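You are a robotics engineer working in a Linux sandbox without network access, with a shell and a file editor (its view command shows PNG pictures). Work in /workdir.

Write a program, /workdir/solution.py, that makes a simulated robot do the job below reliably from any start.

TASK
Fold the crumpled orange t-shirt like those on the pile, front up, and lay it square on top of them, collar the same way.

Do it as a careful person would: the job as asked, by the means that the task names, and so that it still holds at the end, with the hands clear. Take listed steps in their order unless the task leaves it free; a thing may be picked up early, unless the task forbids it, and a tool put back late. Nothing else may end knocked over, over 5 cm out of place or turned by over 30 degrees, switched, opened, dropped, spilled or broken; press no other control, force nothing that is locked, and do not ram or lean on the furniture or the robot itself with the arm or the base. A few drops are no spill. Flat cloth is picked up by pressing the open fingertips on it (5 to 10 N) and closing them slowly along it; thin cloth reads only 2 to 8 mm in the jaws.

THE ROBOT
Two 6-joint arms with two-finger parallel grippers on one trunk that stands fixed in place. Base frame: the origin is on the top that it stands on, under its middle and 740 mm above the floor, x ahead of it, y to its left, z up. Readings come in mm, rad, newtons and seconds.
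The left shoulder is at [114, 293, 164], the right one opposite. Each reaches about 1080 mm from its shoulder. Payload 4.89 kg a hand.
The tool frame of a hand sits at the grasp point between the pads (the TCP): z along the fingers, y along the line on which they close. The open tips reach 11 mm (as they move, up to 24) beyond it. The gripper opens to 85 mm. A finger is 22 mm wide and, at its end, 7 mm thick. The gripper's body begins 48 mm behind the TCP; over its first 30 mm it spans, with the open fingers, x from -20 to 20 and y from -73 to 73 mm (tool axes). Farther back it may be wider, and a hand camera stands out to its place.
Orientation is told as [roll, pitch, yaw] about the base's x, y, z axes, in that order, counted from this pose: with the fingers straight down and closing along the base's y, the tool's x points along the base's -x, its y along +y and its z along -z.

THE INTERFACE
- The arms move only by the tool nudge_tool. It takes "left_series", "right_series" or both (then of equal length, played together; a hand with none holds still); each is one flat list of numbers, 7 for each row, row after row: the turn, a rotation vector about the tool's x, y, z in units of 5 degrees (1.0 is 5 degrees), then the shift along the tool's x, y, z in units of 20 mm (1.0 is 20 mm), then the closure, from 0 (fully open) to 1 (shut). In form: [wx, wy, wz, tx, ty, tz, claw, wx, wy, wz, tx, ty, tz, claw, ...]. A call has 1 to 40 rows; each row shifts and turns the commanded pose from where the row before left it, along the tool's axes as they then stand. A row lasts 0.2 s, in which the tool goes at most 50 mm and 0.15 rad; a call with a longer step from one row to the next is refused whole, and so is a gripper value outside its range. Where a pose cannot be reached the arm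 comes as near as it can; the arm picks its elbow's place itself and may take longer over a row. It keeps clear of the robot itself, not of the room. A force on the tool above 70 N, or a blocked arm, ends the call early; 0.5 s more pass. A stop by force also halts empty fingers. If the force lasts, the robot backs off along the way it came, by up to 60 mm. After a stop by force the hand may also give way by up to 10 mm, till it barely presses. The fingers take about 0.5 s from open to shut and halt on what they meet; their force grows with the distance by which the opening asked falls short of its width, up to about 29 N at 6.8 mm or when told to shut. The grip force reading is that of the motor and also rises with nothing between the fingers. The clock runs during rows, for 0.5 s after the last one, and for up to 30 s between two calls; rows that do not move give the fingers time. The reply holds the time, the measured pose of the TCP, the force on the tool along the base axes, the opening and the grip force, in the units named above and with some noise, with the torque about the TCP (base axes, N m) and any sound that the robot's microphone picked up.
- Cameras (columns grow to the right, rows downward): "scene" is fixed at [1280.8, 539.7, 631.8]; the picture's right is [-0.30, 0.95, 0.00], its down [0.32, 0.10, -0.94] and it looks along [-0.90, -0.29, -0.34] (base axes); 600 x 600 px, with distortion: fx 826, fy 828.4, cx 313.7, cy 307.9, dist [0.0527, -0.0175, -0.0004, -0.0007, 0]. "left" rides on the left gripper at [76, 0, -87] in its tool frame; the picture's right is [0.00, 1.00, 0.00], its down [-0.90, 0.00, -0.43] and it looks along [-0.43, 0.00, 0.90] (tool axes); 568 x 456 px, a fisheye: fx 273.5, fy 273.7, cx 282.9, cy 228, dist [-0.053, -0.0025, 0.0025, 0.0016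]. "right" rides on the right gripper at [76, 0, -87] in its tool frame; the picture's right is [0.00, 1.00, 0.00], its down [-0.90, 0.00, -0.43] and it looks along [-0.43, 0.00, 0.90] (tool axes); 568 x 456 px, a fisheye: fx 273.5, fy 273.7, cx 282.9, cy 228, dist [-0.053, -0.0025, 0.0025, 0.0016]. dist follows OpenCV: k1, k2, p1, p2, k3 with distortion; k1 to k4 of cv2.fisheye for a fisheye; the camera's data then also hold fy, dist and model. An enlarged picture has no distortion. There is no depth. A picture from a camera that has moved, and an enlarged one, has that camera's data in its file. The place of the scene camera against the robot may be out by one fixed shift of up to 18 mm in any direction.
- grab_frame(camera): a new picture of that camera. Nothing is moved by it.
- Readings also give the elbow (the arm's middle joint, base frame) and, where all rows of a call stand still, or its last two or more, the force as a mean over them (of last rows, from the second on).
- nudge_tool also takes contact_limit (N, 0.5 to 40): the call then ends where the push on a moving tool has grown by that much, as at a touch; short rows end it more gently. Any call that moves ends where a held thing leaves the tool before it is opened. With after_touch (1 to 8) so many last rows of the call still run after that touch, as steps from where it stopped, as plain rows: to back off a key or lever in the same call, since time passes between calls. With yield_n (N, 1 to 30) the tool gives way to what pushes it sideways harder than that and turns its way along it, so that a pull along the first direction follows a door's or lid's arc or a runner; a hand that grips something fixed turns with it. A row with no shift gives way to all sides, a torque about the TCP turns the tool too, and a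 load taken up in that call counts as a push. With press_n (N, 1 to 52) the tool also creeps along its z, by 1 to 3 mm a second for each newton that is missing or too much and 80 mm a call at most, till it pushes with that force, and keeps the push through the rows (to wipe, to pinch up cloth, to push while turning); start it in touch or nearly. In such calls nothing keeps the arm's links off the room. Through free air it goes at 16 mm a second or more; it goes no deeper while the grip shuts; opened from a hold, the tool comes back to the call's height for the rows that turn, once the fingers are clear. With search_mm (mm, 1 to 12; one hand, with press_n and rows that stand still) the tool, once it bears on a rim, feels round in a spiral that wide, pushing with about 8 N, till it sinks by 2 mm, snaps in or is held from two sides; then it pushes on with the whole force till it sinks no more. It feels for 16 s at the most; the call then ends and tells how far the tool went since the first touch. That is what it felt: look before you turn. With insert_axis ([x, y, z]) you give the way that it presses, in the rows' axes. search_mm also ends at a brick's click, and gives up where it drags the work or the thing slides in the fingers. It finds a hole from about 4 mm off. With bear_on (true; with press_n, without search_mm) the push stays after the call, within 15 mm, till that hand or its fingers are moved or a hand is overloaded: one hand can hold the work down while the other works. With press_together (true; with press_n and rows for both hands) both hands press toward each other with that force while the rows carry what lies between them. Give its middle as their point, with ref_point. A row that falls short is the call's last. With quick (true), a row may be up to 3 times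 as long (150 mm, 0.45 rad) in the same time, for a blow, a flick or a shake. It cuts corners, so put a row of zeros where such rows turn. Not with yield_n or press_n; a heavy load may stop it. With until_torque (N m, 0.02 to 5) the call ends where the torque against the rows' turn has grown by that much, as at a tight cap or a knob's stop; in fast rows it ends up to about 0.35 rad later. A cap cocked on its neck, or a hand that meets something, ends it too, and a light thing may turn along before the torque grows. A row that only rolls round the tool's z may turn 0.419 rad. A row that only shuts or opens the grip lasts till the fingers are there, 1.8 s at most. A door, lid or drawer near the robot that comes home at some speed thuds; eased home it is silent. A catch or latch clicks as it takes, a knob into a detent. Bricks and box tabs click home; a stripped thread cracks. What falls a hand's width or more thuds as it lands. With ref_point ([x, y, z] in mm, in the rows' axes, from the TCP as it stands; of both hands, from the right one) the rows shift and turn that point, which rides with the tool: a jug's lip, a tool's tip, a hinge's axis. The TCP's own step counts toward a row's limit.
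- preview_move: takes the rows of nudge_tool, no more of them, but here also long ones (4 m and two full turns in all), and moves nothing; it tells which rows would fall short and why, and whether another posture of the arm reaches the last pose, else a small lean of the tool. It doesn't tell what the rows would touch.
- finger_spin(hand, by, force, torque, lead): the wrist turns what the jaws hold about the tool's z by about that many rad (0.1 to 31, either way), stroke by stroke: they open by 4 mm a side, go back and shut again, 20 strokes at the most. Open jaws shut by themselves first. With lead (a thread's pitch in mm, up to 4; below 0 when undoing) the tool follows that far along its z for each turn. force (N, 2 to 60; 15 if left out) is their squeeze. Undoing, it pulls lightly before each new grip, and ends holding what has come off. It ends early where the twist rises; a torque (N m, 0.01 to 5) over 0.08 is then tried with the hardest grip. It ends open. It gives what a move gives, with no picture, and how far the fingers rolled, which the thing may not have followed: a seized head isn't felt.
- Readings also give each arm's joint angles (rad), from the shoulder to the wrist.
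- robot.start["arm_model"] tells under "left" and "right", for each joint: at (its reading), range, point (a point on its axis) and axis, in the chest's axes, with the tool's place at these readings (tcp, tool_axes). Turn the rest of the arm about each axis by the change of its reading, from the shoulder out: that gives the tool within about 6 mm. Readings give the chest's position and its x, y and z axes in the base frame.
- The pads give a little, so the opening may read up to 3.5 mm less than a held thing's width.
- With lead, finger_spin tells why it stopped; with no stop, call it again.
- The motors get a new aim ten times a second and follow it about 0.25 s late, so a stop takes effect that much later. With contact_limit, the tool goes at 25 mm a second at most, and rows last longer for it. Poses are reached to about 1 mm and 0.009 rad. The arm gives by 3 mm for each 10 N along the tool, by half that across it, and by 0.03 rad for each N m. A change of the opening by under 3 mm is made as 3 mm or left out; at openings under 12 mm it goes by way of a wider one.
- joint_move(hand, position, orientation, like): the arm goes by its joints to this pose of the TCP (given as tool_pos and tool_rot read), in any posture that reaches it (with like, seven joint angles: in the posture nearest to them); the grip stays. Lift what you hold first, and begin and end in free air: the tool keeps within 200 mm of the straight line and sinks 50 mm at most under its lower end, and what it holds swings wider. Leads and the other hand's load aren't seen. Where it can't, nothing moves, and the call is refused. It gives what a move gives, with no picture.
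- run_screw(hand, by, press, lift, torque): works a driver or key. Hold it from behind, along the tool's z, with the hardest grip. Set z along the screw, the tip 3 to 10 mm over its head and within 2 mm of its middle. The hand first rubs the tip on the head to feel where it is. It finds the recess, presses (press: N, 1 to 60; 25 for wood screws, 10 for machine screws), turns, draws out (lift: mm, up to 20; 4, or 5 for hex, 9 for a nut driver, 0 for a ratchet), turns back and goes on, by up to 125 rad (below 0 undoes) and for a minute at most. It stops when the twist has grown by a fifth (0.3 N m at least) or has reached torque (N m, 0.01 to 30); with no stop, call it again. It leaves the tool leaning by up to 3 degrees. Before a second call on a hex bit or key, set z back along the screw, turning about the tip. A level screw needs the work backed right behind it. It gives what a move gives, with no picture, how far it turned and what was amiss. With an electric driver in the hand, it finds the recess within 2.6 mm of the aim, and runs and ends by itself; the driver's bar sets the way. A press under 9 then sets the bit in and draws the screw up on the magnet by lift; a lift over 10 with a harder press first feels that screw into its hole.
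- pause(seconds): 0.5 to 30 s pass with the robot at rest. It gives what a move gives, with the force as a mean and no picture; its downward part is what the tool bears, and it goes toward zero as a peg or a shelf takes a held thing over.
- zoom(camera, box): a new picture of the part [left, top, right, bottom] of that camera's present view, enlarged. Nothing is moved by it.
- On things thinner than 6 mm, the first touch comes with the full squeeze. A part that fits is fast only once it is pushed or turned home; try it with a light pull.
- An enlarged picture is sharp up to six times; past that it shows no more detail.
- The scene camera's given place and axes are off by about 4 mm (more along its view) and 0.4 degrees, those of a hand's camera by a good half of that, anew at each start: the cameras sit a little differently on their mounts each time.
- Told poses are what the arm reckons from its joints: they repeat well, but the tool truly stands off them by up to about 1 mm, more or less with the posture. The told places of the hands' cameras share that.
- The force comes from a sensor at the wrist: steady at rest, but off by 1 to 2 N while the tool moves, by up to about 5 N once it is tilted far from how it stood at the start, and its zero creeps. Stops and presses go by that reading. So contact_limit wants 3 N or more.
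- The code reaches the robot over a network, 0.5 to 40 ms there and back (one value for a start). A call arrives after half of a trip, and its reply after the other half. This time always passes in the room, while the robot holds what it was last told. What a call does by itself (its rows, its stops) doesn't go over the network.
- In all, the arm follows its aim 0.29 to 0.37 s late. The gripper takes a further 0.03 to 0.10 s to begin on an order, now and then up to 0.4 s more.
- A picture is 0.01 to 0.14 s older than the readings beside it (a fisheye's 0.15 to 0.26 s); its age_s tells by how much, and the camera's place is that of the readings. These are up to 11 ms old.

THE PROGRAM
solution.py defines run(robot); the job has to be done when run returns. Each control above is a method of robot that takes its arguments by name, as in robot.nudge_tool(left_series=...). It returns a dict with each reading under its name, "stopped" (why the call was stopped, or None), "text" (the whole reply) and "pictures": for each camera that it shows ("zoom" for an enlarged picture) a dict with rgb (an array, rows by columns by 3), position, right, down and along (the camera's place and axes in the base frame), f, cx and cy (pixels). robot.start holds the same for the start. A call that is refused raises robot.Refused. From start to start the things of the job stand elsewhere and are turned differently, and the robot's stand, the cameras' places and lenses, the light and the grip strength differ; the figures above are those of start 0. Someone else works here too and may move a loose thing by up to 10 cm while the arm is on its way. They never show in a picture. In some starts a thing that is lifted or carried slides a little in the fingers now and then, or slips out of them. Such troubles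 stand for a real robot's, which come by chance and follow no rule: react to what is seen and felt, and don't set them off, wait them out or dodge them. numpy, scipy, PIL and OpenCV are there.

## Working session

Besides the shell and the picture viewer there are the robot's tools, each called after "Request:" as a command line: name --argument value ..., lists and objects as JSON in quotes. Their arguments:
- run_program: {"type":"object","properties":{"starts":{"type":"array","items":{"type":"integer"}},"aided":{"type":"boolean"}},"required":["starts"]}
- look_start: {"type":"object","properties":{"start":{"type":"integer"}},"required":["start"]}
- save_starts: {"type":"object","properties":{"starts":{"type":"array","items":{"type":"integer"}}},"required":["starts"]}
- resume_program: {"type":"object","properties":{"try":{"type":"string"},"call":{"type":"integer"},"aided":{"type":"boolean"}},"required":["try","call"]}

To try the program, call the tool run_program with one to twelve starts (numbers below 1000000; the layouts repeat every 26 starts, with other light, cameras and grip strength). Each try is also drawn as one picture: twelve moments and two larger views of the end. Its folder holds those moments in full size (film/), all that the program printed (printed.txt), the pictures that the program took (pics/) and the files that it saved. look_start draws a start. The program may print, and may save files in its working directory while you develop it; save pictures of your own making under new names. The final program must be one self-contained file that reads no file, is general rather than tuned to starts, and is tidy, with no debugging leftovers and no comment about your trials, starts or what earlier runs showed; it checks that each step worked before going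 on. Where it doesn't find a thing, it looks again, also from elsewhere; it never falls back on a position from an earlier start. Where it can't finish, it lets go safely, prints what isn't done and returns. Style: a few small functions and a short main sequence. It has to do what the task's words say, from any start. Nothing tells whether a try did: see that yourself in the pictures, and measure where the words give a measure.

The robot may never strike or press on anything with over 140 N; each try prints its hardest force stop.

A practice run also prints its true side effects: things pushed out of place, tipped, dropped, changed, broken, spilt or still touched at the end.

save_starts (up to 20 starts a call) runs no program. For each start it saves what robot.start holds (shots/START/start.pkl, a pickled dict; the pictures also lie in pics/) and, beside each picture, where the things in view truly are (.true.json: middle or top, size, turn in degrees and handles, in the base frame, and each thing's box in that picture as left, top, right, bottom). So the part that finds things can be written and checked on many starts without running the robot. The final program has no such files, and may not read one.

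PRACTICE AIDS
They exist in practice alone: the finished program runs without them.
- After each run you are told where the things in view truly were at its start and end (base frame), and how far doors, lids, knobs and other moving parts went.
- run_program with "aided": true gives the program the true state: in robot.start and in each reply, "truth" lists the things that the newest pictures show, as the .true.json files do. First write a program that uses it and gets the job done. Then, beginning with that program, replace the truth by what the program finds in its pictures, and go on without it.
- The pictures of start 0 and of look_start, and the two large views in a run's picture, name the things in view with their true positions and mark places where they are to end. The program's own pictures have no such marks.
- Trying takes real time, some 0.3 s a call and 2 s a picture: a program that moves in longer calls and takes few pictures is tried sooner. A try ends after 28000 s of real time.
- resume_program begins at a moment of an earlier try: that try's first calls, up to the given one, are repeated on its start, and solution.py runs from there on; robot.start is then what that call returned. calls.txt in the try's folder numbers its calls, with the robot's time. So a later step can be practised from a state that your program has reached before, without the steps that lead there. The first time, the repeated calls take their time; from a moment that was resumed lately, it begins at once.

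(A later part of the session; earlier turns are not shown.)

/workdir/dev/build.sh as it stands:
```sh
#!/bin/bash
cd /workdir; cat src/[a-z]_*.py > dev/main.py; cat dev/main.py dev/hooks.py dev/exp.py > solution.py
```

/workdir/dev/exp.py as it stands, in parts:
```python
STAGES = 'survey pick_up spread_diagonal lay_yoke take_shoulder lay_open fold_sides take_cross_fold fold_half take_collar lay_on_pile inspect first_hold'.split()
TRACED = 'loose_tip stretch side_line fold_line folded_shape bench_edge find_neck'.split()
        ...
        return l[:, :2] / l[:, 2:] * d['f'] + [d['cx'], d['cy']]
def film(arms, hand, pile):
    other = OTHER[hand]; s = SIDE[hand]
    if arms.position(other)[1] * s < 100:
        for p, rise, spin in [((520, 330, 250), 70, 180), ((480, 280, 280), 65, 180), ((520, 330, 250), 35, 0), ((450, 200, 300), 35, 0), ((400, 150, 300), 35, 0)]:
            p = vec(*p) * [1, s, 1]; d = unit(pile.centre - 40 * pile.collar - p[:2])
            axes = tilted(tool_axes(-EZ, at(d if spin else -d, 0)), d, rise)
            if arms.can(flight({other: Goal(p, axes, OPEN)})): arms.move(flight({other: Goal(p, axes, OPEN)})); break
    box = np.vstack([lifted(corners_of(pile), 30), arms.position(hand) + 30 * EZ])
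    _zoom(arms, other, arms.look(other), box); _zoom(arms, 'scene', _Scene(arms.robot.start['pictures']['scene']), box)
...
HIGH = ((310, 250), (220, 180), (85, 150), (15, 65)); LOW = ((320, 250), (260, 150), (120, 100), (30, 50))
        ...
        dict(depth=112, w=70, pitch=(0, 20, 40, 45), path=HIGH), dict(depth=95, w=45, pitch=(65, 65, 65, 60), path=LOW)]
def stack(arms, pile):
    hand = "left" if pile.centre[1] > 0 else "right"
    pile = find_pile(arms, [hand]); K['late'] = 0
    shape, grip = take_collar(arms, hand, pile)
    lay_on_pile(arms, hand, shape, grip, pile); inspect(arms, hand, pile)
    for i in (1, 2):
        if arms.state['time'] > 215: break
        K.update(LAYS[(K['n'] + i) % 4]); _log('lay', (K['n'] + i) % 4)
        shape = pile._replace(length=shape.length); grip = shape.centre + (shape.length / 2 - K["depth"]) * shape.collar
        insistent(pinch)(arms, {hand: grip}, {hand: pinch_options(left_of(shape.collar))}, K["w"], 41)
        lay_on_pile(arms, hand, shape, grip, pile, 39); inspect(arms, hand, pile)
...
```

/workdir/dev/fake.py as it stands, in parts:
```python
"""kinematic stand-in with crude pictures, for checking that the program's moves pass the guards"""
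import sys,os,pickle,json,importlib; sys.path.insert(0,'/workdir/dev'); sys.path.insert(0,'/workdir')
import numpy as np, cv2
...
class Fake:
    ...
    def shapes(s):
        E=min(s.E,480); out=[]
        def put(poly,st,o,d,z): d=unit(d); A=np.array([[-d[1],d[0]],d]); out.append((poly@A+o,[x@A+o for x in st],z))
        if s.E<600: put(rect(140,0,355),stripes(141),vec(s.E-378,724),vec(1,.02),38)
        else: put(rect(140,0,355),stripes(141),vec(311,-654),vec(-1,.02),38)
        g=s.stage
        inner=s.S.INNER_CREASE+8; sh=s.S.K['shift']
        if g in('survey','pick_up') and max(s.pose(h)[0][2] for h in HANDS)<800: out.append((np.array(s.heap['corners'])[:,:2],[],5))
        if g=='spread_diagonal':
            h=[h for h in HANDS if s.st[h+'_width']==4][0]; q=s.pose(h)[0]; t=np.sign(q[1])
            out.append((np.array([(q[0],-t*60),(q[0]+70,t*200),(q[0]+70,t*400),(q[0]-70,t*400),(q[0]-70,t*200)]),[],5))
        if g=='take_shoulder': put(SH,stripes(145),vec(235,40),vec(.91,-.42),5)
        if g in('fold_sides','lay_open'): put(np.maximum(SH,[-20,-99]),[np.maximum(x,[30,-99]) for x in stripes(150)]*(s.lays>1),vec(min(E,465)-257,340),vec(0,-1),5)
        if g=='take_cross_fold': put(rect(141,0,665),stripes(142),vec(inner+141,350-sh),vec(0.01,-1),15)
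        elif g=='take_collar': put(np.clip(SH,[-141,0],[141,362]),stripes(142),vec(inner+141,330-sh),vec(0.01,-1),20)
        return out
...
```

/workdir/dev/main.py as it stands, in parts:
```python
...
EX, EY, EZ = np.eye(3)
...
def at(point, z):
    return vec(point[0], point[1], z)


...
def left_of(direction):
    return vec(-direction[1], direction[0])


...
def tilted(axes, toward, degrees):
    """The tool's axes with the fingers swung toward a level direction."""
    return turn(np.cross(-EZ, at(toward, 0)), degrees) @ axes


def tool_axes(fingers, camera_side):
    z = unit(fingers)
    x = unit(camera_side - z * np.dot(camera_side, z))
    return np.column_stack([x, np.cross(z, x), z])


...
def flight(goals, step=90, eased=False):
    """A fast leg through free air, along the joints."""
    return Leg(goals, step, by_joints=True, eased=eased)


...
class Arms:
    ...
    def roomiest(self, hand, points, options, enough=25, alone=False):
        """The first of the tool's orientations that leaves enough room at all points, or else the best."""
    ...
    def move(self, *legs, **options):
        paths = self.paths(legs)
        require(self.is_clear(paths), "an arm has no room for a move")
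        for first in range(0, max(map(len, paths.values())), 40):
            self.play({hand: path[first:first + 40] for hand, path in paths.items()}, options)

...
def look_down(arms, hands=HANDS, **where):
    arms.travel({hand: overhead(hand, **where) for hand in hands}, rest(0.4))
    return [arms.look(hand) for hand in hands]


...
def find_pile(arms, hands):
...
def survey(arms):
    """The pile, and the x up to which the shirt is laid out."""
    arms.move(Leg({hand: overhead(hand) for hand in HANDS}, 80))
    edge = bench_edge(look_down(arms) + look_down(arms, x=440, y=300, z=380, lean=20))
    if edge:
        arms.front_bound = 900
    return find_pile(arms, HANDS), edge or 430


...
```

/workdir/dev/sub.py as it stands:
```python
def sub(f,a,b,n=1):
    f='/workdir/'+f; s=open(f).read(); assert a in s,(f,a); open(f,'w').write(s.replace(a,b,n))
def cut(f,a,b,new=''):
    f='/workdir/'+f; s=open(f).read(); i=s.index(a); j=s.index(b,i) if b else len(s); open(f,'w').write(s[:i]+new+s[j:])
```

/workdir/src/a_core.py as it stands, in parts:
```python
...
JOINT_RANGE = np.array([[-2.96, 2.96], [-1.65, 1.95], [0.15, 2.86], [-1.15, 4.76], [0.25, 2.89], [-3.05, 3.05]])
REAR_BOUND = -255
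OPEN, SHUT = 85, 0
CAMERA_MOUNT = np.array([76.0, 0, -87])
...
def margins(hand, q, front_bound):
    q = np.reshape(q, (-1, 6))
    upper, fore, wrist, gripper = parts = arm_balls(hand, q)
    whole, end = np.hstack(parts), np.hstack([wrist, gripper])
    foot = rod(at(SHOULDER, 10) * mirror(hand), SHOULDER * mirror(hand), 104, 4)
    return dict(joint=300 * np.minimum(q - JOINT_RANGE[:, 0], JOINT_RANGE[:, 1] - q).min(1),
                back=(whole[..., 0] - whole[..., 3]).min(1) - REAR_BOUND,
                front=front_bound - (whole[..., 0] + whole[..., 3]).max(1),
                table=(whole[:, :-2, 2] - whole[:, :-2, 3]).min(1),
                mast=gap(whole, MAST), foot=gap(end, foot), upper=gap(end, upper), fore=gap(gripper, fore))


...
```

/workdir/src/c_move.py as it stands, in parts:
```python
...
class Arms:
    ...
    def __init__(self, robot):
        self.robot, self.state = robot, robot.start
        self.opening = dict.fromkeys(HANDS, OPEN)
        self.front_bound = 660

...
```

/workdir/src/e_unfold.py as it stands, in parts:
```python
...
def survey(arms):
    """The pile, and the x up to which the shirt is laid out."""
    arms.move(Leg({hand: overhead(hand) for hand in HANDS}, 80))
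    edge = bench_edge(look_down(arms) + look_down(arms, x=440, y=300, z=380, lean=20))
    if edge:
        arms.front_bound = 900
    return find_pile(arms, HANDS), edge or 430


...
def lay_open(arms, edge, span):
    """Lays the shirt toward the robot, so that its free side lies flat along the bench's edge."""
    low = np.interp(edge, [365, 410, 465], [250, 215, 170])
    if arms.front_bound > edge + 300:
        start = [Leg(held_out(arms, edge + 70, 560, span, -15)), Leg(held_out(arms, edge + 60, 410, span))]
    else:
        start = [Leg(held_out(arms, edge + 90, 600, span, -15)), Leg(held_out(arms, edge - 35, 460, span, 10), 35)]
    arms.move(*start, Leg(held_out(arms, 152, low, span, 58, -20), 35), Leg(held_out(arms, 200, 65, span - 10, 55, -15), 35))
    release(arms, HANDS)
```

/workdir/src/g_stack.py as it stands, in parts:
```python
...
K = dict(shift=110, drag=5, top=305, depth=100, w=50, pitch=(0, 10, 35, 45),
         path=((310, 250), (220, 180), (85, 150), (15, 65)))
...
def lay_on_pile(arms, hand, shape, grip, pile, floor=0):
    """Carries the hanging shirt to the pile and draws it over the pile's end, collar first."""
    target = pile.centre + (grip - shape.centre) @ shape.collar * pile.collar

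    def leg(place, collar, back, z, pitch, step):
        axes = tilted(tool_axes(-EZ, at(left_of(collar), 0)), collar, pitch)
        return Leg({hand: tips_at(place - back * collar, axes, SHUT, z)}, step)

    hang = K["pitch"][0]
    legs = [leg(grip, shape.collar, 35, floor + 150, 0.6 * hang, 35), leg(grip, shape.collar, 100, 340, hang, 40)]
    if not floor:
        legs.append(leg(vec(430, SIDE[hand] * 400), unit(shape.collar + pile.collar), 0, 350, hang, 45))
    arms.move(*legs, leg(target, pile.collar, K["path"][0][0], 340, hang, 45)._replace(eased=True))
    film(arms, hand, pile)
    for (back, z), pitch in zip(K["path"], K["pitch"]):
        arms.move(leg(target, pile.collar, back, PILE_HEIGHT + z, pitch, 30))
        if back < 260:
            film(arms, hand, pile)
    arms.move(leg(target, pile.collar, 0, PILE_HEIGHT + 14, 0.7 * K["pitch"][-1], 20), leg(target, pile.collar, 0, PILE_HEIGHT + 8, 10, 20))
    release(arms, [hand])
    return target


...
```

```bash
cd /workdir && python - <<'EOF'
import sys; sys.path.insert(0,'/workdir/dev')
from sub import *
sub('dev/fake.py',"if g in('fold_sides','lay_open')","if g=='take_side'")
sub('dev/exp.py',"lay_open fold_sides","lay_open take_side fold_sides")
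EOF
bash dev/build.sh; time python dev/fake.py 27 8 1 9 12 1014 19 11 4; cat /tmp/f_start27/log.txt | cut -c1-170
```

```text
27 465 inspect END 216.0
8 410 inspect END 214.8
1 465 inspect END 215.6
9 465 inspect END 215.6
12 410 inspect END 215.2
1014 410 inspect END 215.4
19 365 inspect END 214.2
Starting again: an arm has no room for a move
11 685 fold_half END 144.6   !! an arm has no room for a move ('right', 'back', 43, '0/12', array([ 229.4, -139.1,  165.9]), array([ 0.6, -0.4,  2.3,  1.9,  1.6,  0.6])) ('between', np.float64(-32.23741916323847))
4 315 inspect END 214.4
variant 0 {'shift': 110, 'drag': 5, 'top': 305, 'depth': 100, 'w': 50, 'pitch': (0, 10, 35, 45), 'path': ((310, 250), (220, 180), (85, 150), (15, 65)), 'n': 0}
== survey
  #1 mv4 t=1.4 r=0 L[380 190 430] F[0. 0. 0.] w85.0 R[ 380 -190  430] F[0. 0. 0.] w85.0  
  #2 mv3 t=2.6 r=0 L[380 190 430] F[0. 0. 0.] w85.0 R[ 380 -190  430] F[0. 0. 0.] w85.0  
  #3 p00 left
  #4 p01 right
  #5 mv4 t=4.0 r=0 L[440 300 380] F[0. 0. 0.] w85.0 R[ 440 -300  380] F[0. 0. 0.] w85.0  
  #6 p02 left
  #7 p03 right
  bench_edge -> 464.0
  #8 mv7 t=6.0 r=0 L[425 690 440] F[0. 0. 0.] w85.0 R[ 425 -690  440] F[0. 0. 0.] w85.0  
  #9 p04 left
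  #10 p05 right
  folded_shape -> Rectangle(centre=([262. , 727.5]), collar=([-1., -0.]), length=363.9, width=286.8)
  survey -> (Rectangle(centre=([262. , 727.5]), collar=([-1., -0.]), length=363.9, width=286.8), (464.0))
== first_hold
== pick_up
  #11 mv9 t=8.4 r=1 L[380 190 430] F[0. 0. 0.] w85.0 R[ 380 -190  430] F[0. 0. 0.] w85.0  
  #12 p06 left
  #13 p07 right
  loose_tip -> ('left', ([325.7, -94.6]), [([[ 0.4, -0.9, 0. ], [-0.9, -0.4, 0. ], [ 0. , 0. , -1. ]]), ([[ 0.4, -0.9, 0.1], [-0.9, -0.4, -0.2], [ 0.2, -0. , -1. ]]), ([[
  #14 mv4 t=9.8 r=1 R[ 450 -500  420] F[0. 0. 0.] w85.0  
  #15 mv10 t=12.4 r=1 L[326 -95  20] F[0. 0. 0.] w70.0  
  #16 mv6 t=14.2 r=1 L[325 -94  25] F[0. 0. 0.] w4  
  pick_up -> left
  first_hold -> left
== spread_diagonal
  #17 mv4 t=15.6 r=1 L[325 -94 180] F[0. 0. 0.] w4  
  #18 mv16 t=19.4 r=1 L[ 280 -220  870] F[0. 0. 0.] w4  
  #19 p08 scene
  #20 mv13 t=22.6 r=1 L[290 420 490] F[0. 0. 0.] w4  
  #21 p09 scene
  #22 mv7 t=24.6 r=1 R[ 380 -120  430] F[0. 0. 0.] w85.0  
  #23 p10 right
  loose_tip -> ('right', ([289.4, -22.1]), [([[ 0., -1., 0.], [-1., 0., 0.], [ 0., 0., -1.]]), ([[ 0. , -1. , 0. ], [-1. , 0. , -0.2], [ 0.2, 0. , -1. ]]), ([[ 0. , -1. ,
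  #24 mv9 t=27.0 r=2 R[289 -22  25] F[0. 0. 0.] w50.0  
  #25 p11 scene
  #26 mv6 t=28.8 r=2 R[289 -21  25] F[0. 0. 0.] w4  
  #27 mv5 t=30.4 r=2 L[290 340  90] F[0. 0. 0.] w4  
  #28 mv7 t=32.4 r=2 L[311 340 186] F[0. 0. 0.] w40.0  
  #29 mv5 t=34.0 r=2 L[450 500 420] F[0. 0. 0.] w85.0  
  #30 mv4 t=35.4 r=2 R[289 -21 180] F[0. 0. 0.] w4  
  #31 mv13 t=38.6 r=2 R[280 220 870] F[0. 0. 0.] w4  
  #32 p12 scene
  #33 mv13 t=41.8 r=2 R[ 290 -420  490] F[0. 0. 0.] w4  
  #34 p13 scene
  #35 mv7 t=43.8 r=2 L[380 120 430] F[0. 0. 0.] w85.0  
  #36 p14 left
  loose_tip -> ('left', ([290.3, 25.4]), [([[ 0., 1., 0.], [ 1., 0., 0.], [ 0., 0., -1.]]), ([[ 0. , 1. , 0. ], [ 1. , 0. , 0.2], [ 0.2, 0. , -1. ]]), ([[ 0. , 1. , 0. ],
  #37 mv9 t=46.2 r=2 L[290  25  25] F[0. 0. 0.] w50.0  
  #38 p15 scene
  #39 mv6 t=48.0 r=2 L[290  25  25] F[0. 0. 0.] w4  
  #40 mv12 t=51.0 r=2 L[300 342 620] F[0. 0. 0.] w4 R[ 300 -342  620] F[0. 0. 0.] w4  
  #41 p16 scene
  #42 mv25 t=56.6 r=2 L[300 394 620] F[0. 0. 0.] w4 R[ 300 -394  620] F[0. 0. 0.] w4  
  #43 p17 scene
  stretch -> 787.3
== lay_yoke
  #44 mv20 t=61.2 r=2 L[400 400  50] F[0. 0. 0.] w4 R[ 400 -300  403] F[0. 0. 0.] w4  
  #45 mv7 t=63.2 r=2 L[400 415 148] F[0. 0. 0.] w40.0  
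== take_shoulder
  #46 mv8 t=65.4 r=2 L[340 130 400] F[0. 0. 0.] w85.0  
  #47 p18 left
  find_neck -> (([250., 30.]), 156, (0.9))
  #48 mv10 t=68.0 r=3 L[ 223 -192   26] F[0. 0. 0.] w45.0  
  #49 p19 scene
  #50 mv6 t=69.8 r=3 L[ 224 -192   25] F[0. 0. 0.] w4  
  #51 mv9 t=72.2 r=3 L[223 -82 440] F[0. 0. 0.] w4  
  #52 p20 scene
  #53 mv10 t=74.8 r=3 L[330 275 610] F[0. 0. 0.] w4 R[ 330 -275  610] F[0. 0. 0.] w4  
  #54 p21 scene
  #55 mv19 t=79.2 r=3 L[330 318 610] F[0. 0. 0.] w4 R[ 330 -318  610] F[0. 0. 0.] w4  
  #56 p22 scene
  stretch -> 636.8
== lay_open
  #57 mv26 t=85.0 r=3 L[200 312  65] F[0. 0. 0.] w4 R[ 200 -312   65] F[0. 0. 0.] w4  
  #58 mv7 t=87.0 r=3 L[247 296 138] F[0. 0. 0.] w40.0 R[ 247 -296  138] F[0. 0. 0.] w40.0  
== take_side
  #59 mv8 t=89.2 r=3 L[380 190 430] F[0. 0. 0.] w85.0 R[ 380 -190  430] F[0. 0. 0.] w85.0  
  #60 p23 left
  #61 p24 right
  side_line -> {'left': ([448., 241.]), 'right': ([ 410., -311.])}
  #62 mv10 t=91.8 r=3 L[448 241  26] F[0. 0. 0.] w45.0 R[ 410 -311   26] F[0. 0. 0.] w45.0  
  #63 mv6 t=93.6 r=3 L[448 240  25] F[0. 0. 0.] w4 R[ 410 -310   25] F[0. 0. 0.] w4  
  take_side -> False
  #64 mv11 t=96.4 r=3 L[330 283 610] F[0. 0. 0.] w4 R[ 330 -283  610] F[0. 0. 0.] w4  
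  #65 mv19 t=100.8 r=4 L[330 319 610] F[0. 0. 0.] w4 R[ 330 -319  610] F[0. 0. 0.] w4  
  stretch -> 637.7
== lay_open
  #66 mv26 t=106.6 r=4 L[200 312  65] F[0. 0. 0.] w4 R[ 200 -312   65] F[0. 0. 0.] w4  
  #67 mv7 t=108.6 r=4 L[247 297 138] F[0. 0. 0.] w40.0 R[ 247 -297  138] F[0. 0. 0.] w40.0  
== take_side
  #68 mv8 t=110.8 r=4 L[380 190 430] F[0. 0. 0.] w85.0 R[ 380 -190  430] F[0. 0. 0.] w85.0  
  #69 p25 left
  #70 p26 right
  fold_line -> {'left': ([350.1, 285. ]), 'right': ([ 356.7, -309. ])}
  #71 mv9 t=113.2 r=4 L[350 285  26] F[0. 0. 0.] w45.0 R[ 357 -309   26] F[0. 0. 0.] w45.0  
  #72 mv6 t=115.0 r=4 L[350 284  25] F[0. 0. 0.] w4 R[ 357 -308   25] F[0. 0. 0.] w4  
  take_side -> True
  #73 mv11 t=117.8 r=4 L[330 304 610] F[0. 0. 0.] w4 R[ 330 -304  610] F[0. 0. 0.] w4  
  #74 mv19 t=122.2 r=5 L[330 316 610] F[0. 0. 0.] w4 R[ 330 -316  610] F[0. 0. 0.] w4  
  stretch -> 631.1
== fold_sides
  #75 mv31 t=129.0 r=5 L[410 204  32] F[0. 0. 0.] w4 R[ 410 -424   32] F[0. 0. 0.] w4  
  #76 mv7 t=131.0 r=5 L[448 204 118] F[0. 0. 0.] w40.0 R[ 448 -424  118] F[0. 0. 0.] w40.0  
== take_cross_fold
  #77 mv8 t=133.2 r=5 L[380 190 430] F[0. 0. 0.] w85.0 R[ 380 -190  430] F[0. 0. 0.] w85.0  
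  #78 p27 left
  #79 p28 right
  folded_shape -> Rectangle(centre=([271.5, -93.4]), collar=([ 0., -1.]), length=666.7, width=283.6)
  fill 0.9861391066675228
  #80 mv10 t=135.8 r=6 L[ 382 -123   26] F[0. 0. 0.] w45.0 R[ 160 -125   26] F[0. 0. 0.] w45.0  
  #81 mv6 t=137.6 r=6 L[ 383 -123   25] F[0. 0. 0.] w4 R[ 161 -125   25] F[0. 0. 0.] w4  
  take_cross_fold -> [-0. 1.]
== fold_half
  #82 mv24 t=143.0 r=7 L[ 383 -128   34] F[0. 0. 0.] w4 R[ 161 -130   34] F[0. 0. 0.] w4  
  #83 mv7 t=145.0 r=7 L[ 383 -128  134] F[0. 0. 0.] w40.0 R[ 161 -130  134] F[0. 0. 0.] w40.0  
  #84 mv15 t=148.6 r=7 L[425 690 440] F[0. 0. 0.] w85.0  
  #85 p29 left
  folded_shape -> Rectangle(centre=([262. , 727.5]), collar=([-1., -0.]), length=363.9, width=286.8)
== take_collar
  #86 mv9 t=151.0 r=7 L[380 190 430] F[0. 0. 0.] w85.0 R[ 380 -190  430] F[0. 0. 0.] w85.0  
  #87 p30 left
  #88 p31 right
  folded_shape -> Rectangle(centre=([269.4, 37.1]), collar=([-0., 1.]), length=360.6, width=283.1)
  fill 0.9308391247244381
  #89 mv4 t=152.4 r=8 R[ 450 -500  420] F[0. 0. 0.] w85.0  
  #90 mv8 t=154.6 r=8 L[269 117  27] F[0. 0. 0.] w50.0  
  #91 mv6 t=156.4 r=8 L[270 117  27] F[0. 0. 0.] w4  
  take_collar -> (Rectangle(centre=([269.4, 37.1]), collar=([-0., 1.]), length=360.6, width=283.1), ([268.8, 117.4]))
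== lay_on_pile
  #92 mv31 t=163.2 r=8 L[492 732 364] F[0. 0. 0.] w4  
  #93 p32 scene
  #94 mv12 t=166.2 r=8 R[520 330 250] F[0. 0. 0.] w85.0  
  #95 p33 scene
  #96 p34 right
  #97 p35 zoom
  #98 p36 zoom
  #99 mv2 t=167.2 r=8 L[492 732 313] F[0. 0. 0.] w4  
  #100 mv4 t=168.6 r=8 L[406 730 242] F[0. 0. 0.] w4  
  #101 p37 right
  #102 p38 zoom
  #103 p39 zoom
  #104 mv5 t=170.2 r=8 L[280 728 208] F[0. 0. 0.] w4  
  #105 p40 right
  #106 p41 zoom
  #107 p42 zoom
  #108 mv4 t=171.6 r=8 L[214 727 121] F[0. 0. 0.] w4  
  #109 p43 right
  #110 p44 zoom
  #111 p45 zoom
  #112 mv5 t=173.2 r=9 L[186 726  70] F[0. 0. 0.] w4  
  #113 mv7 t=175.2 r=9 L[196 726 170] F[0. 0. 0.] w40.0  
  lay_on_pile -> [181.7 725.9]
== inspect
  #114 mv7 t=177.2 r=9 L[452 727 400] F[0. 0. 0.] w85.0  
  #115 p46 left
  #116 p47 zoom
  #117 p48 right
  #118 p49 zoom
  #119 p50 zoom
lay 1
  #120 mv10 t=179.8 r=9 L[182 726  67] F[0. 0. 0.] w45.0  
  #121 mv6 t=181.6 r=9 L[182 727  66] F[0. 0. 0.] w4  
== lay_on_pile
  #122 mv17 t=185.6 r=9 L[507 732 358] F[0. 0. 0.] w4  
  #123 p51 scene
  #124 p52 right
  #125 p53 zoom
  #126 p54 zoom
  #127 mv2 t=186.6 r=9 L[507 732 307] F[0. 0. 0.] w4  
  #128 mv4 t=188.0 r=9 L[418 730 236] F[0. 0. 0.] w4  
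  #129 p55 right
  #130 p56 zoom
  #131 p57 zoom
  #132 mv5 t=189.6 r=9 L[287 728 201] F[0. 0. 0.] w4  
  #133 p58 right
  #134 p59 zoom
  #135 p60 zoom
  #136 mv4 t=191.0 r=9 L[218 727 114] F[0. 0. 0.] w4  
  #137 p61 right
  #138 p62 zoom
  #139 p63 zoom
  #140 mv5 t=192.6 r=9 L[186 726  70] F[0. 0. 0.] w4  
  #141 mv7 t=194.6 r=9 L[196 726 170] F[0. 0. 0.] w40.0  
  lay_on_pile -> [181.7 725.9]
== inspect
  #142 mv7 t=196.6 r=9 L[452 727 400] F[0. 0. 0.] w85.0  
  #143 p64 left
  #144 p65 zoom
  #145 p66 right
  #146 p67 zoom
  #147 p68 zoom
lay 2
  #148 mv10 t=199.2 r=10 L[194 726  61] F[0. 0. 0.] w70.0  
  #149 mv6 t=201.0 r=10 L[194 727  66] F[0. 0. 0.] w4  
== lay_on_pile
  #150 mv17 t=205.0 r=10 L[504 732 364] F[0. 0. 0.] w4  
  #151 p69 scene
  #152 p70 right
  #153 p71 zoom
  #154 p72 zoom
  #155 mv2 t=206.0 r=10 L[504 732 313] F[0. 0. 0.] w4  
  #156 mv4 t=207.4 r=10 L[422 731 241] F[0. 0. 0.] w4  
  #157 p73 right
  #158 p74 zoom
  #159 p75 zoom
  #160 mv5 t=209.0 r=10 L[294 728 207] F[0. 0. 0.] w4  
  #161 p76 right
  #162 p77 zoom
  #163 p78 zoom
  #164 mv4 t=210.4 r=10 L[226 727 121] F[0. 0. 0.] w4  
  #165 p79 right
  #166 p80 zoom
  #167 p81 zoom
  #168 mv5 t=212.0 r=10 L[198 726  70] F[0. 0. 0.] w4  
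  #169 mv7 t=214.0 r=10 L[208 726 170] F[0. 0. 0.] w40.0  
  lay_on_pile -> [193.7 726.1]
== inspect
  #170 mv7 t=216.0 r=10 L[452 727 400] F[0. 0. 0.] w85.0  
  #171 p82 left
  #172 p83 zoom
  #173 p84 right
  #174 p85 zoom
  #175 p86 zoom
END 216.0
real	1m13.440s
user	0m53.555s
sys	0m3.526s
```

```bash
cd /workdir && tail -12 /tmp/f_start11/log.txt | cut -c1-250
```

```text
  #78 p27 left
  #79 p28 right
  folded_shape -> Rectangle(centre=([271.5, -93.4]), collar=([ 0., -1.]), length=666.7, width=283.6)
  fill 0.9861391066675228
  #80 mv10 t=135.4 r=4 L[ 382 -122   26] F[0. 0. 0.] w45.0 R[ 160 -125   26] F[0. 0. 0.] w45.0  
  #81 mv6 t=137.2 r=4 L[ 383 -122   25] F[0. 0. 0.] w4 R[ 161 -125   25] F[0. 0. 0.] w4  
  take_cross_fold -> [-0. 1.]
== fold_half
  #82 mv24 t=142.6 r=5 L[ 383 -127   34] F[0. 0. 0.] w4 R[ 161 -130   34] F[0. 0. 0.] w4  
  #83 mv7 t=144.6 r=5 L[ 383 -127  134] F[0. 0. 0.] w40.0 R[ 161 -130  134] F[0. 0. 0.] w40.0  
  !! an arm has no room for a move ('right', 'back', 43, '0/12', array([ 229.4, -139.1,  165.9]), array([ 0.6, -0.4,  2.3,  1.9,  1.6,  0.6])) ('between', np.float64(-32.23741916323847))
END 144.6
```

```bash
cd /workdir && python - <<'EOF'
import sys; sys.path.insert(0,'/workdir/dev')
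from sub import *
f='src/g_stack.py'
cut(f,"    legs = [leg(grip, shape.collar, 35","    film(arms, hand, pile)\n    for","""    arms.move(leg(grip, shape.collar, 35, floor + 150, 0.6 * hang, 35), leg(grip, shape.collar, 100, 340, hang, 40),
              flight(leg(target, pile.collar, K["path"][0][0], 340, hang, 45).goals, 50, eased=True))
""")
sub(f,"    pile = find_pile(arms, [hand])\n","    look_down(arms)\n    pile = find_pile(arms, [hand])\n")
sub('dev/exp.py',"    pile = find_pile(arms, [hand]);","    look_down(arms); pile = find_pile(arms, [hand]);")
EOF
bash dev/build.sh; time python dev/fake.py 27 1 9 1014 11 23; tail -22 /tmp/f_start11/log.txt | cut -c1-250; cat /tmp/s5.log
```

```text
27 465 inspect END 217.2
1 465 inspect END 217.0
9 465 inspect END 217.0
1014 410 inspect END 216.4
Starting again: an arm has no room for a move
11 685 take_collar END 157.4   !! an arm has no room for a move ('right', 'back', -140, '46/47', array([-127.2, -645. ,  350.1]), array([-2.9,  0. ,  1.7,  0.6,  1.4, -1.5])) ('between', np.float64(113.04014751496425))
Starting again: an arm has no room for a move
23 685 take_collar END 157.6   !! an arm has no room for a move ('right', 'back', -140, '46/47', array([-127.2, -645. ,  350.1]), array([-2.9,  0. ,  1.7,  0.6,  1.4, -1.5])) ('between', np.float64(113.04014751496425))
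== fold_half
  #82 mv24 t=142.6 r=9 L[ 383 -127   34] F[0. 0. 0.] w4 R[ 161 -130   34] F[0. 0. 0.] w4  
  #83 mv7 t=144.6 r=9 L[ 383 -127  134] F[0. 0. 0.] w40.0 R[ 161 -130  134] F[0. 0. 0.] w40.0  
  #84 mv8 t=146.8 r=9 L[380 190 430] F[0. 0. 0.] w85.0 R[ 380 -190  430] F[0. 0. 0.] w85.0  
  #85 p29 left
  #86 p30 right
  #87 mv9 t=149.2 r=9 R[ 425 -690  440] F[0. 0. 0.] w85.0  
  #88 p31 right
  folded_shape -> Rectangle(centre=([ 128.9, -650. ]), collar=([ 1., -0.]), length=363.3, width=286.7)
== take_collar
  #89 mv9 t=151.6 r=9 L[380 190 430] F[0. 0. 0.] w85.0 R[ 380 -190  430] F[0. 0. 0.] w85.0  
  #90 p32 left
  #91 p33 right
  folded_shape -> Rectangle(centre=([269.4, 37.1]), collar=([-0., 1.]), length=360.7, width=283.1)
  fill 0.9309474700092603
  #92 mv4 t=153.0 r=10 L[450 500 420] F[0. 0. 0.] w85.0  
  #93 mv10 t=155.6 r=10 R[269 122  28] F[0. 0. 0.] w45.0  
  #94 mv6 t=157.4 r=10 R[270 122  27] F[0. 0. 0.] w4  
  take_collar -> (Rectangle(centre=([269.4, 37.1]), collar=([-0., 1.]), length=360.7, width=283.1), ([268.7, 122.4]))
== lay_on_pile
  !! an arm has no room for a move ('right', 'back', -140, '46/47', array([-127.2, -645. ,  350.1]), array([-2.9,  0. ,  1.7,  0.6,  1.4, -1.5])) ('between', np.float64(113.04014751496425))
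END 157.4
0 [310. 250.  10. 220. 180.  20.  85. 150.  40.  15.  65.  45.  10.] [102.  18.   4. 119.   2.   6.  30.  69.] 
  best [286. 291.  14. 336. 149.  37.  78. 167.  40.   7.  48.  75.   8.] [ 92. 130.  11.  31.   6.  11.  23.  16.]
1 [313. 250.   4. 238. 143.  20.  88. 150.  36.  18.  68.  44.  13.] [ 70.   1.   4. 117.   3.   5.  95.  70.] 
  best [298. 239. -40. 195. 135.  58.  93. 188.  27.  14. -12.  55.  25.] [116.   5.   4.  92.   5.   4.  28.   4.]
2 [326. 236.  -9. 232. 125.  30.  93. 161.  35.  14.  58.  47.  13.] [107. 112.   5.  96.   3.   8.  28.   4.] 
  best [338. 258. -36. 207.  85.  -3.  96. 143.  48.  14.  68.  42.   1.] [ 16.   6. 149.  37.   4.  10.  29.  22.]
3 [315. 238. -23. 226. 115.  24.  90. 159.  34.  14.  63.  47.   6.] [ 13. 110.   5.  30.   4.   4.  26.  67.] 
  best [363. 214. -35. 263. 100. -14. 111. 160.  71.  18.  66.  75.   4.] [ 8.  5.  7. 34.  6.  5. 29.  4.]
4 [329. 238. -16. 232. 105.  17.  90. 161.  48.  16.  65.  53.  14.] [129.  12.   4.  31.   3.   5.  25.   6.] 
  best [350. 273.   0. 261. 124.  -5.  90. 140.  32.  15.  83.  75.  -3.] [18.  4. 14. 44.  5. 15. 30. 12.]
real	0m43.034s
user	0m33.148s
sys	0m1.684s
```

```bash
cd /workdir && python -c "
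import cv2,numpy as np,glob,os
ims=[cv2.resize(cv2.imread(f'shots/{k}/pics/000_scene.png'),(450,450)) for k in (11,23,37,49,63,75) if os.path.exists(f'shots/{k}')]
while len(ims)%3: ims.append(ims[0]*0)
cv2.imwrite('view/a.png',np.vstack([np.hstack(ims[i:i+3]) for i in range(0,len(ims),3)]))"
```

```text
(no output)
```

View /workdir/view/a.png

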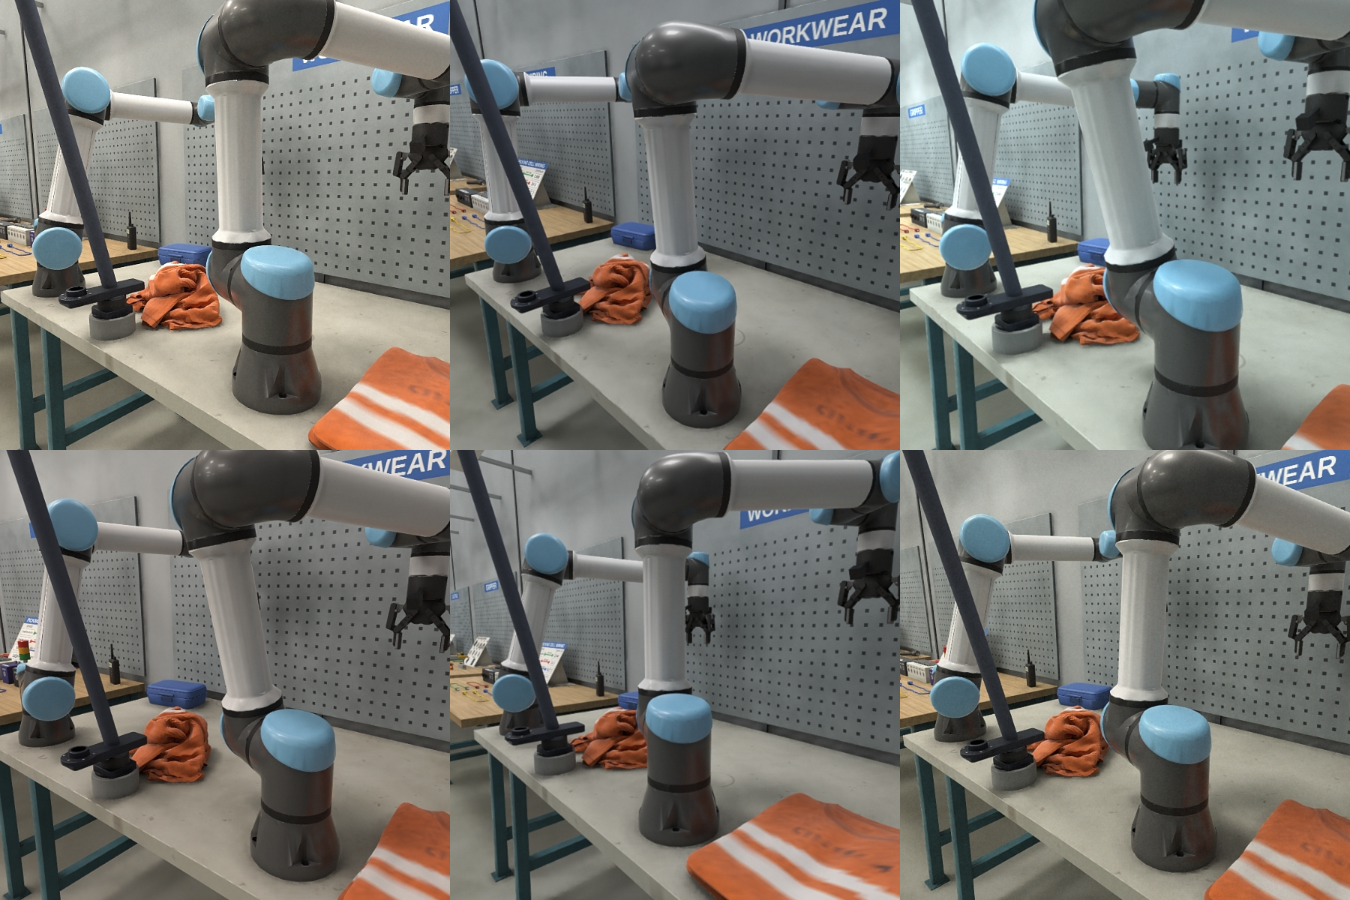

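```bash
cd /workdir && python - <<'EOF'
import sys,re; sys.path.insert(0,'/workdir/dev')
from sub import *
f='src/a_core.py'
sub(f,"REAR_BOUND = -255\n","")
sub(f,"min(1) - REAR_BOUND","min(1) - bounds[0]")
sub(f,"front=front_bound - ","front=bounds[1] - ")
sub(f,"table=(whole[:, :-2, 2] - whole[:, :-2, 3]).min(1),","table=(gripper[:, :-2, 2] - gripper[:, :-2, 3]).min(1), wrist=wrist[..., 2].min(1) - 75,")
sub('src/c_move.py',"self.front_bound = 660","self.bounds = [-255, 660]")
sub('src/e_unfold.py',"""    if edge:
        arms.front_bound = 900
""","""    arms.bounds = [arms.bounds[0], 900] if edge else [-550, arms.bounds[1]]
""")
sub('src/e_unfold.py',"arms.front_bound > edge","arms.bounds[1] > edge")
for f in ['src/a_core.py','src/c_move.py','dev/hooks.py']: sub(f,'front_bound','bounds',99)
cut('dev/exp.py','HIGH = ','def stack',"""HIGH = ((310, 250), (220, 180), (85, 150), (15, 65)); DIP = ((345, 240), (250, 115), (100, 155), (16, 68))
LAYS = [dict(depth=100, w=50, pitch=(0, 10, 35, 45), path=HIGH), dict(depth=100, w=45, pitch=(-15, 0, 50, 65), path=DIP),
        dict(depth=112, w=70, pitch=(-15, 0, 50, 65), path=DIP), dict(depth=95, w=45, pitch=(55, 55, 60, 60), path=HIGH)]
""")
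sub('dev/exp.py',"11:3}","11:0}")
sub('dev/exp.py',"17:0,","17:3,")
EOF
bash dev/build.sh; time python dev/fake.py 27 1 9 1014 19 11 23; tail -12 /tmp/f_start11/log.txt | cut -c1-250
```

```text
27 465 inspect END 219.6
1 465 inspect END 219.0
9 465 inspect END 217.6
1014 410 inspect END 217.6
19 365 inspect END 216.4
Starting again: an arm has no room for a move
11 685 lay_on_pile END 174.6   !! a place is out of reach   !! a place is out of reach   !! an arm has no room for a move ('right', 'upper', -29, '3/4', array([ 177.5, -651. ,  120.8]), array([-2.4, -0.6,  2.6,  1.4,  1.1, -1. ])) ('between', np.float64(144.6981999327839))
Starting again: an arm has no room for a move
23 685 lay_on_pile END 174.8   !! a place is out of reach   !! a place is out of reach   !! an arm has no room for a move ('right', 'upper', -40, '3/4', array([ 178.7, -651. ,  115.9]), array([-2.5, -0.4,  2.6,  1.3,  1. , -1.2])) ('between', np.float64(256.3145774593686))
  #102 p38 zoom
  #103 mv2 t=171.6 r=9 R[-101 -646  313] F[0. 0. 0.] w4  
  #104 mv4 t=173.0 r=9 R[ -15 -647  242] F[0. 0. 0.] w4  
  #105 p39 left
  #106 p40 zoom
  #107 p41 zoom
  #108 mv5 t=174.6 r=9 R[ 111 -650  208] F[0. 0. 0.] w4  
  #109 p42 left
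  #110 p43 zoom
  #111 p44 zoom
  !! an arm has no room for a move ('right', 'upper', -29, '3/4', array([ 177.5, -651. ,  120.8]), array([-2.4, -0.6,  2.6,  1.4,  1.1, -1. ])) ('between', np.float64(144.6981999327839))
END 174.6
real	1m7.969s
user	0m38.169s
sys	0m2.188s
```

```bash
cd /workdir && python - <<'EOF'
import sys,re; sys.path.insert(0,'/workdir/dev')
from sub import *
sub('src/g_stack.py',"""        axes = tilted(tool_axes(-EZ, at(left_of(collar), 0)), collar, pitch)
""","""        options = [tilted(tool_axes(-EZ, at(left_of(collar), 0)), collar, angle) for angle in np.linspace(pitch, 0, 6)]
        axes = arms.roomiest(hand, at(place - back * collar, z + 20), options, 15, alone=True)
""")
EOF
bash dev/build.sh; time python dev/fake.py 17 7 1013 19 11 23; tail -12 /tmp/f_start11/log.txt | cut -c1-250; tail -4 /tmp/s5.log
```

```text
17 465 inspect END 218.4
7 465 inspect END 218.4
1013 410 inspect END 216.8
19 365 inspect END 216.4
11 685 inspect END 222.2   !! a place is out of reach   !! a place is out of reach
23 685 inspect END 221.6   !! a place is out of reach   !! a place is out of reach
  #171 p83 zoom
  #172 mv4 t=218.0 r=5 R[ 193 -651   70] F[0. 0. 0.] w4  
  #173 mv7 t=220.0 r=5 R[ 183 -651  170] F[0. 0. 0.] w40.0  
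  lay_on_pile -> [ 197.3 -651.3]
== inspect
  #174 mv8 t=222.2 r=5 R[ 380 -650  400] F[0. 0. 0.] w85.0  
  #175 p84 right
  #176 p85 zoom
  #177 p86 left
  #178 p87 zoom
  #179 p88 zoom
END 222.2
  best [329. 241. -16. 237. 106.  17.  92. 157.  49.  16.  66.  59.   8.] [ 9.  5.  5. 32.  5.  6. 27.  6.]
6 [323. 218. -17. 240.  98.   8.  85. 157.  51.  17.  60.  57.   6.] [ 4.  1. 84. 94.  3.  2. 29.  3.] 
  best [349. 220. -30. 259. 132. -28.  98. 160.  74.  16.  32.  75.  -8.] [ 1.  5.  4. 31.  4.  6. 30. 51.]
[334. 223. -20. 240.  98.   7.  84. 159.  52.  18.  50.  60.   4.] [32. 27. 14. 33. 18. 18. 12. 12. 16.  5. 12. 11. 11.]
real	0m36.194s
user	0m29.595s
sys	0m1.698s
```

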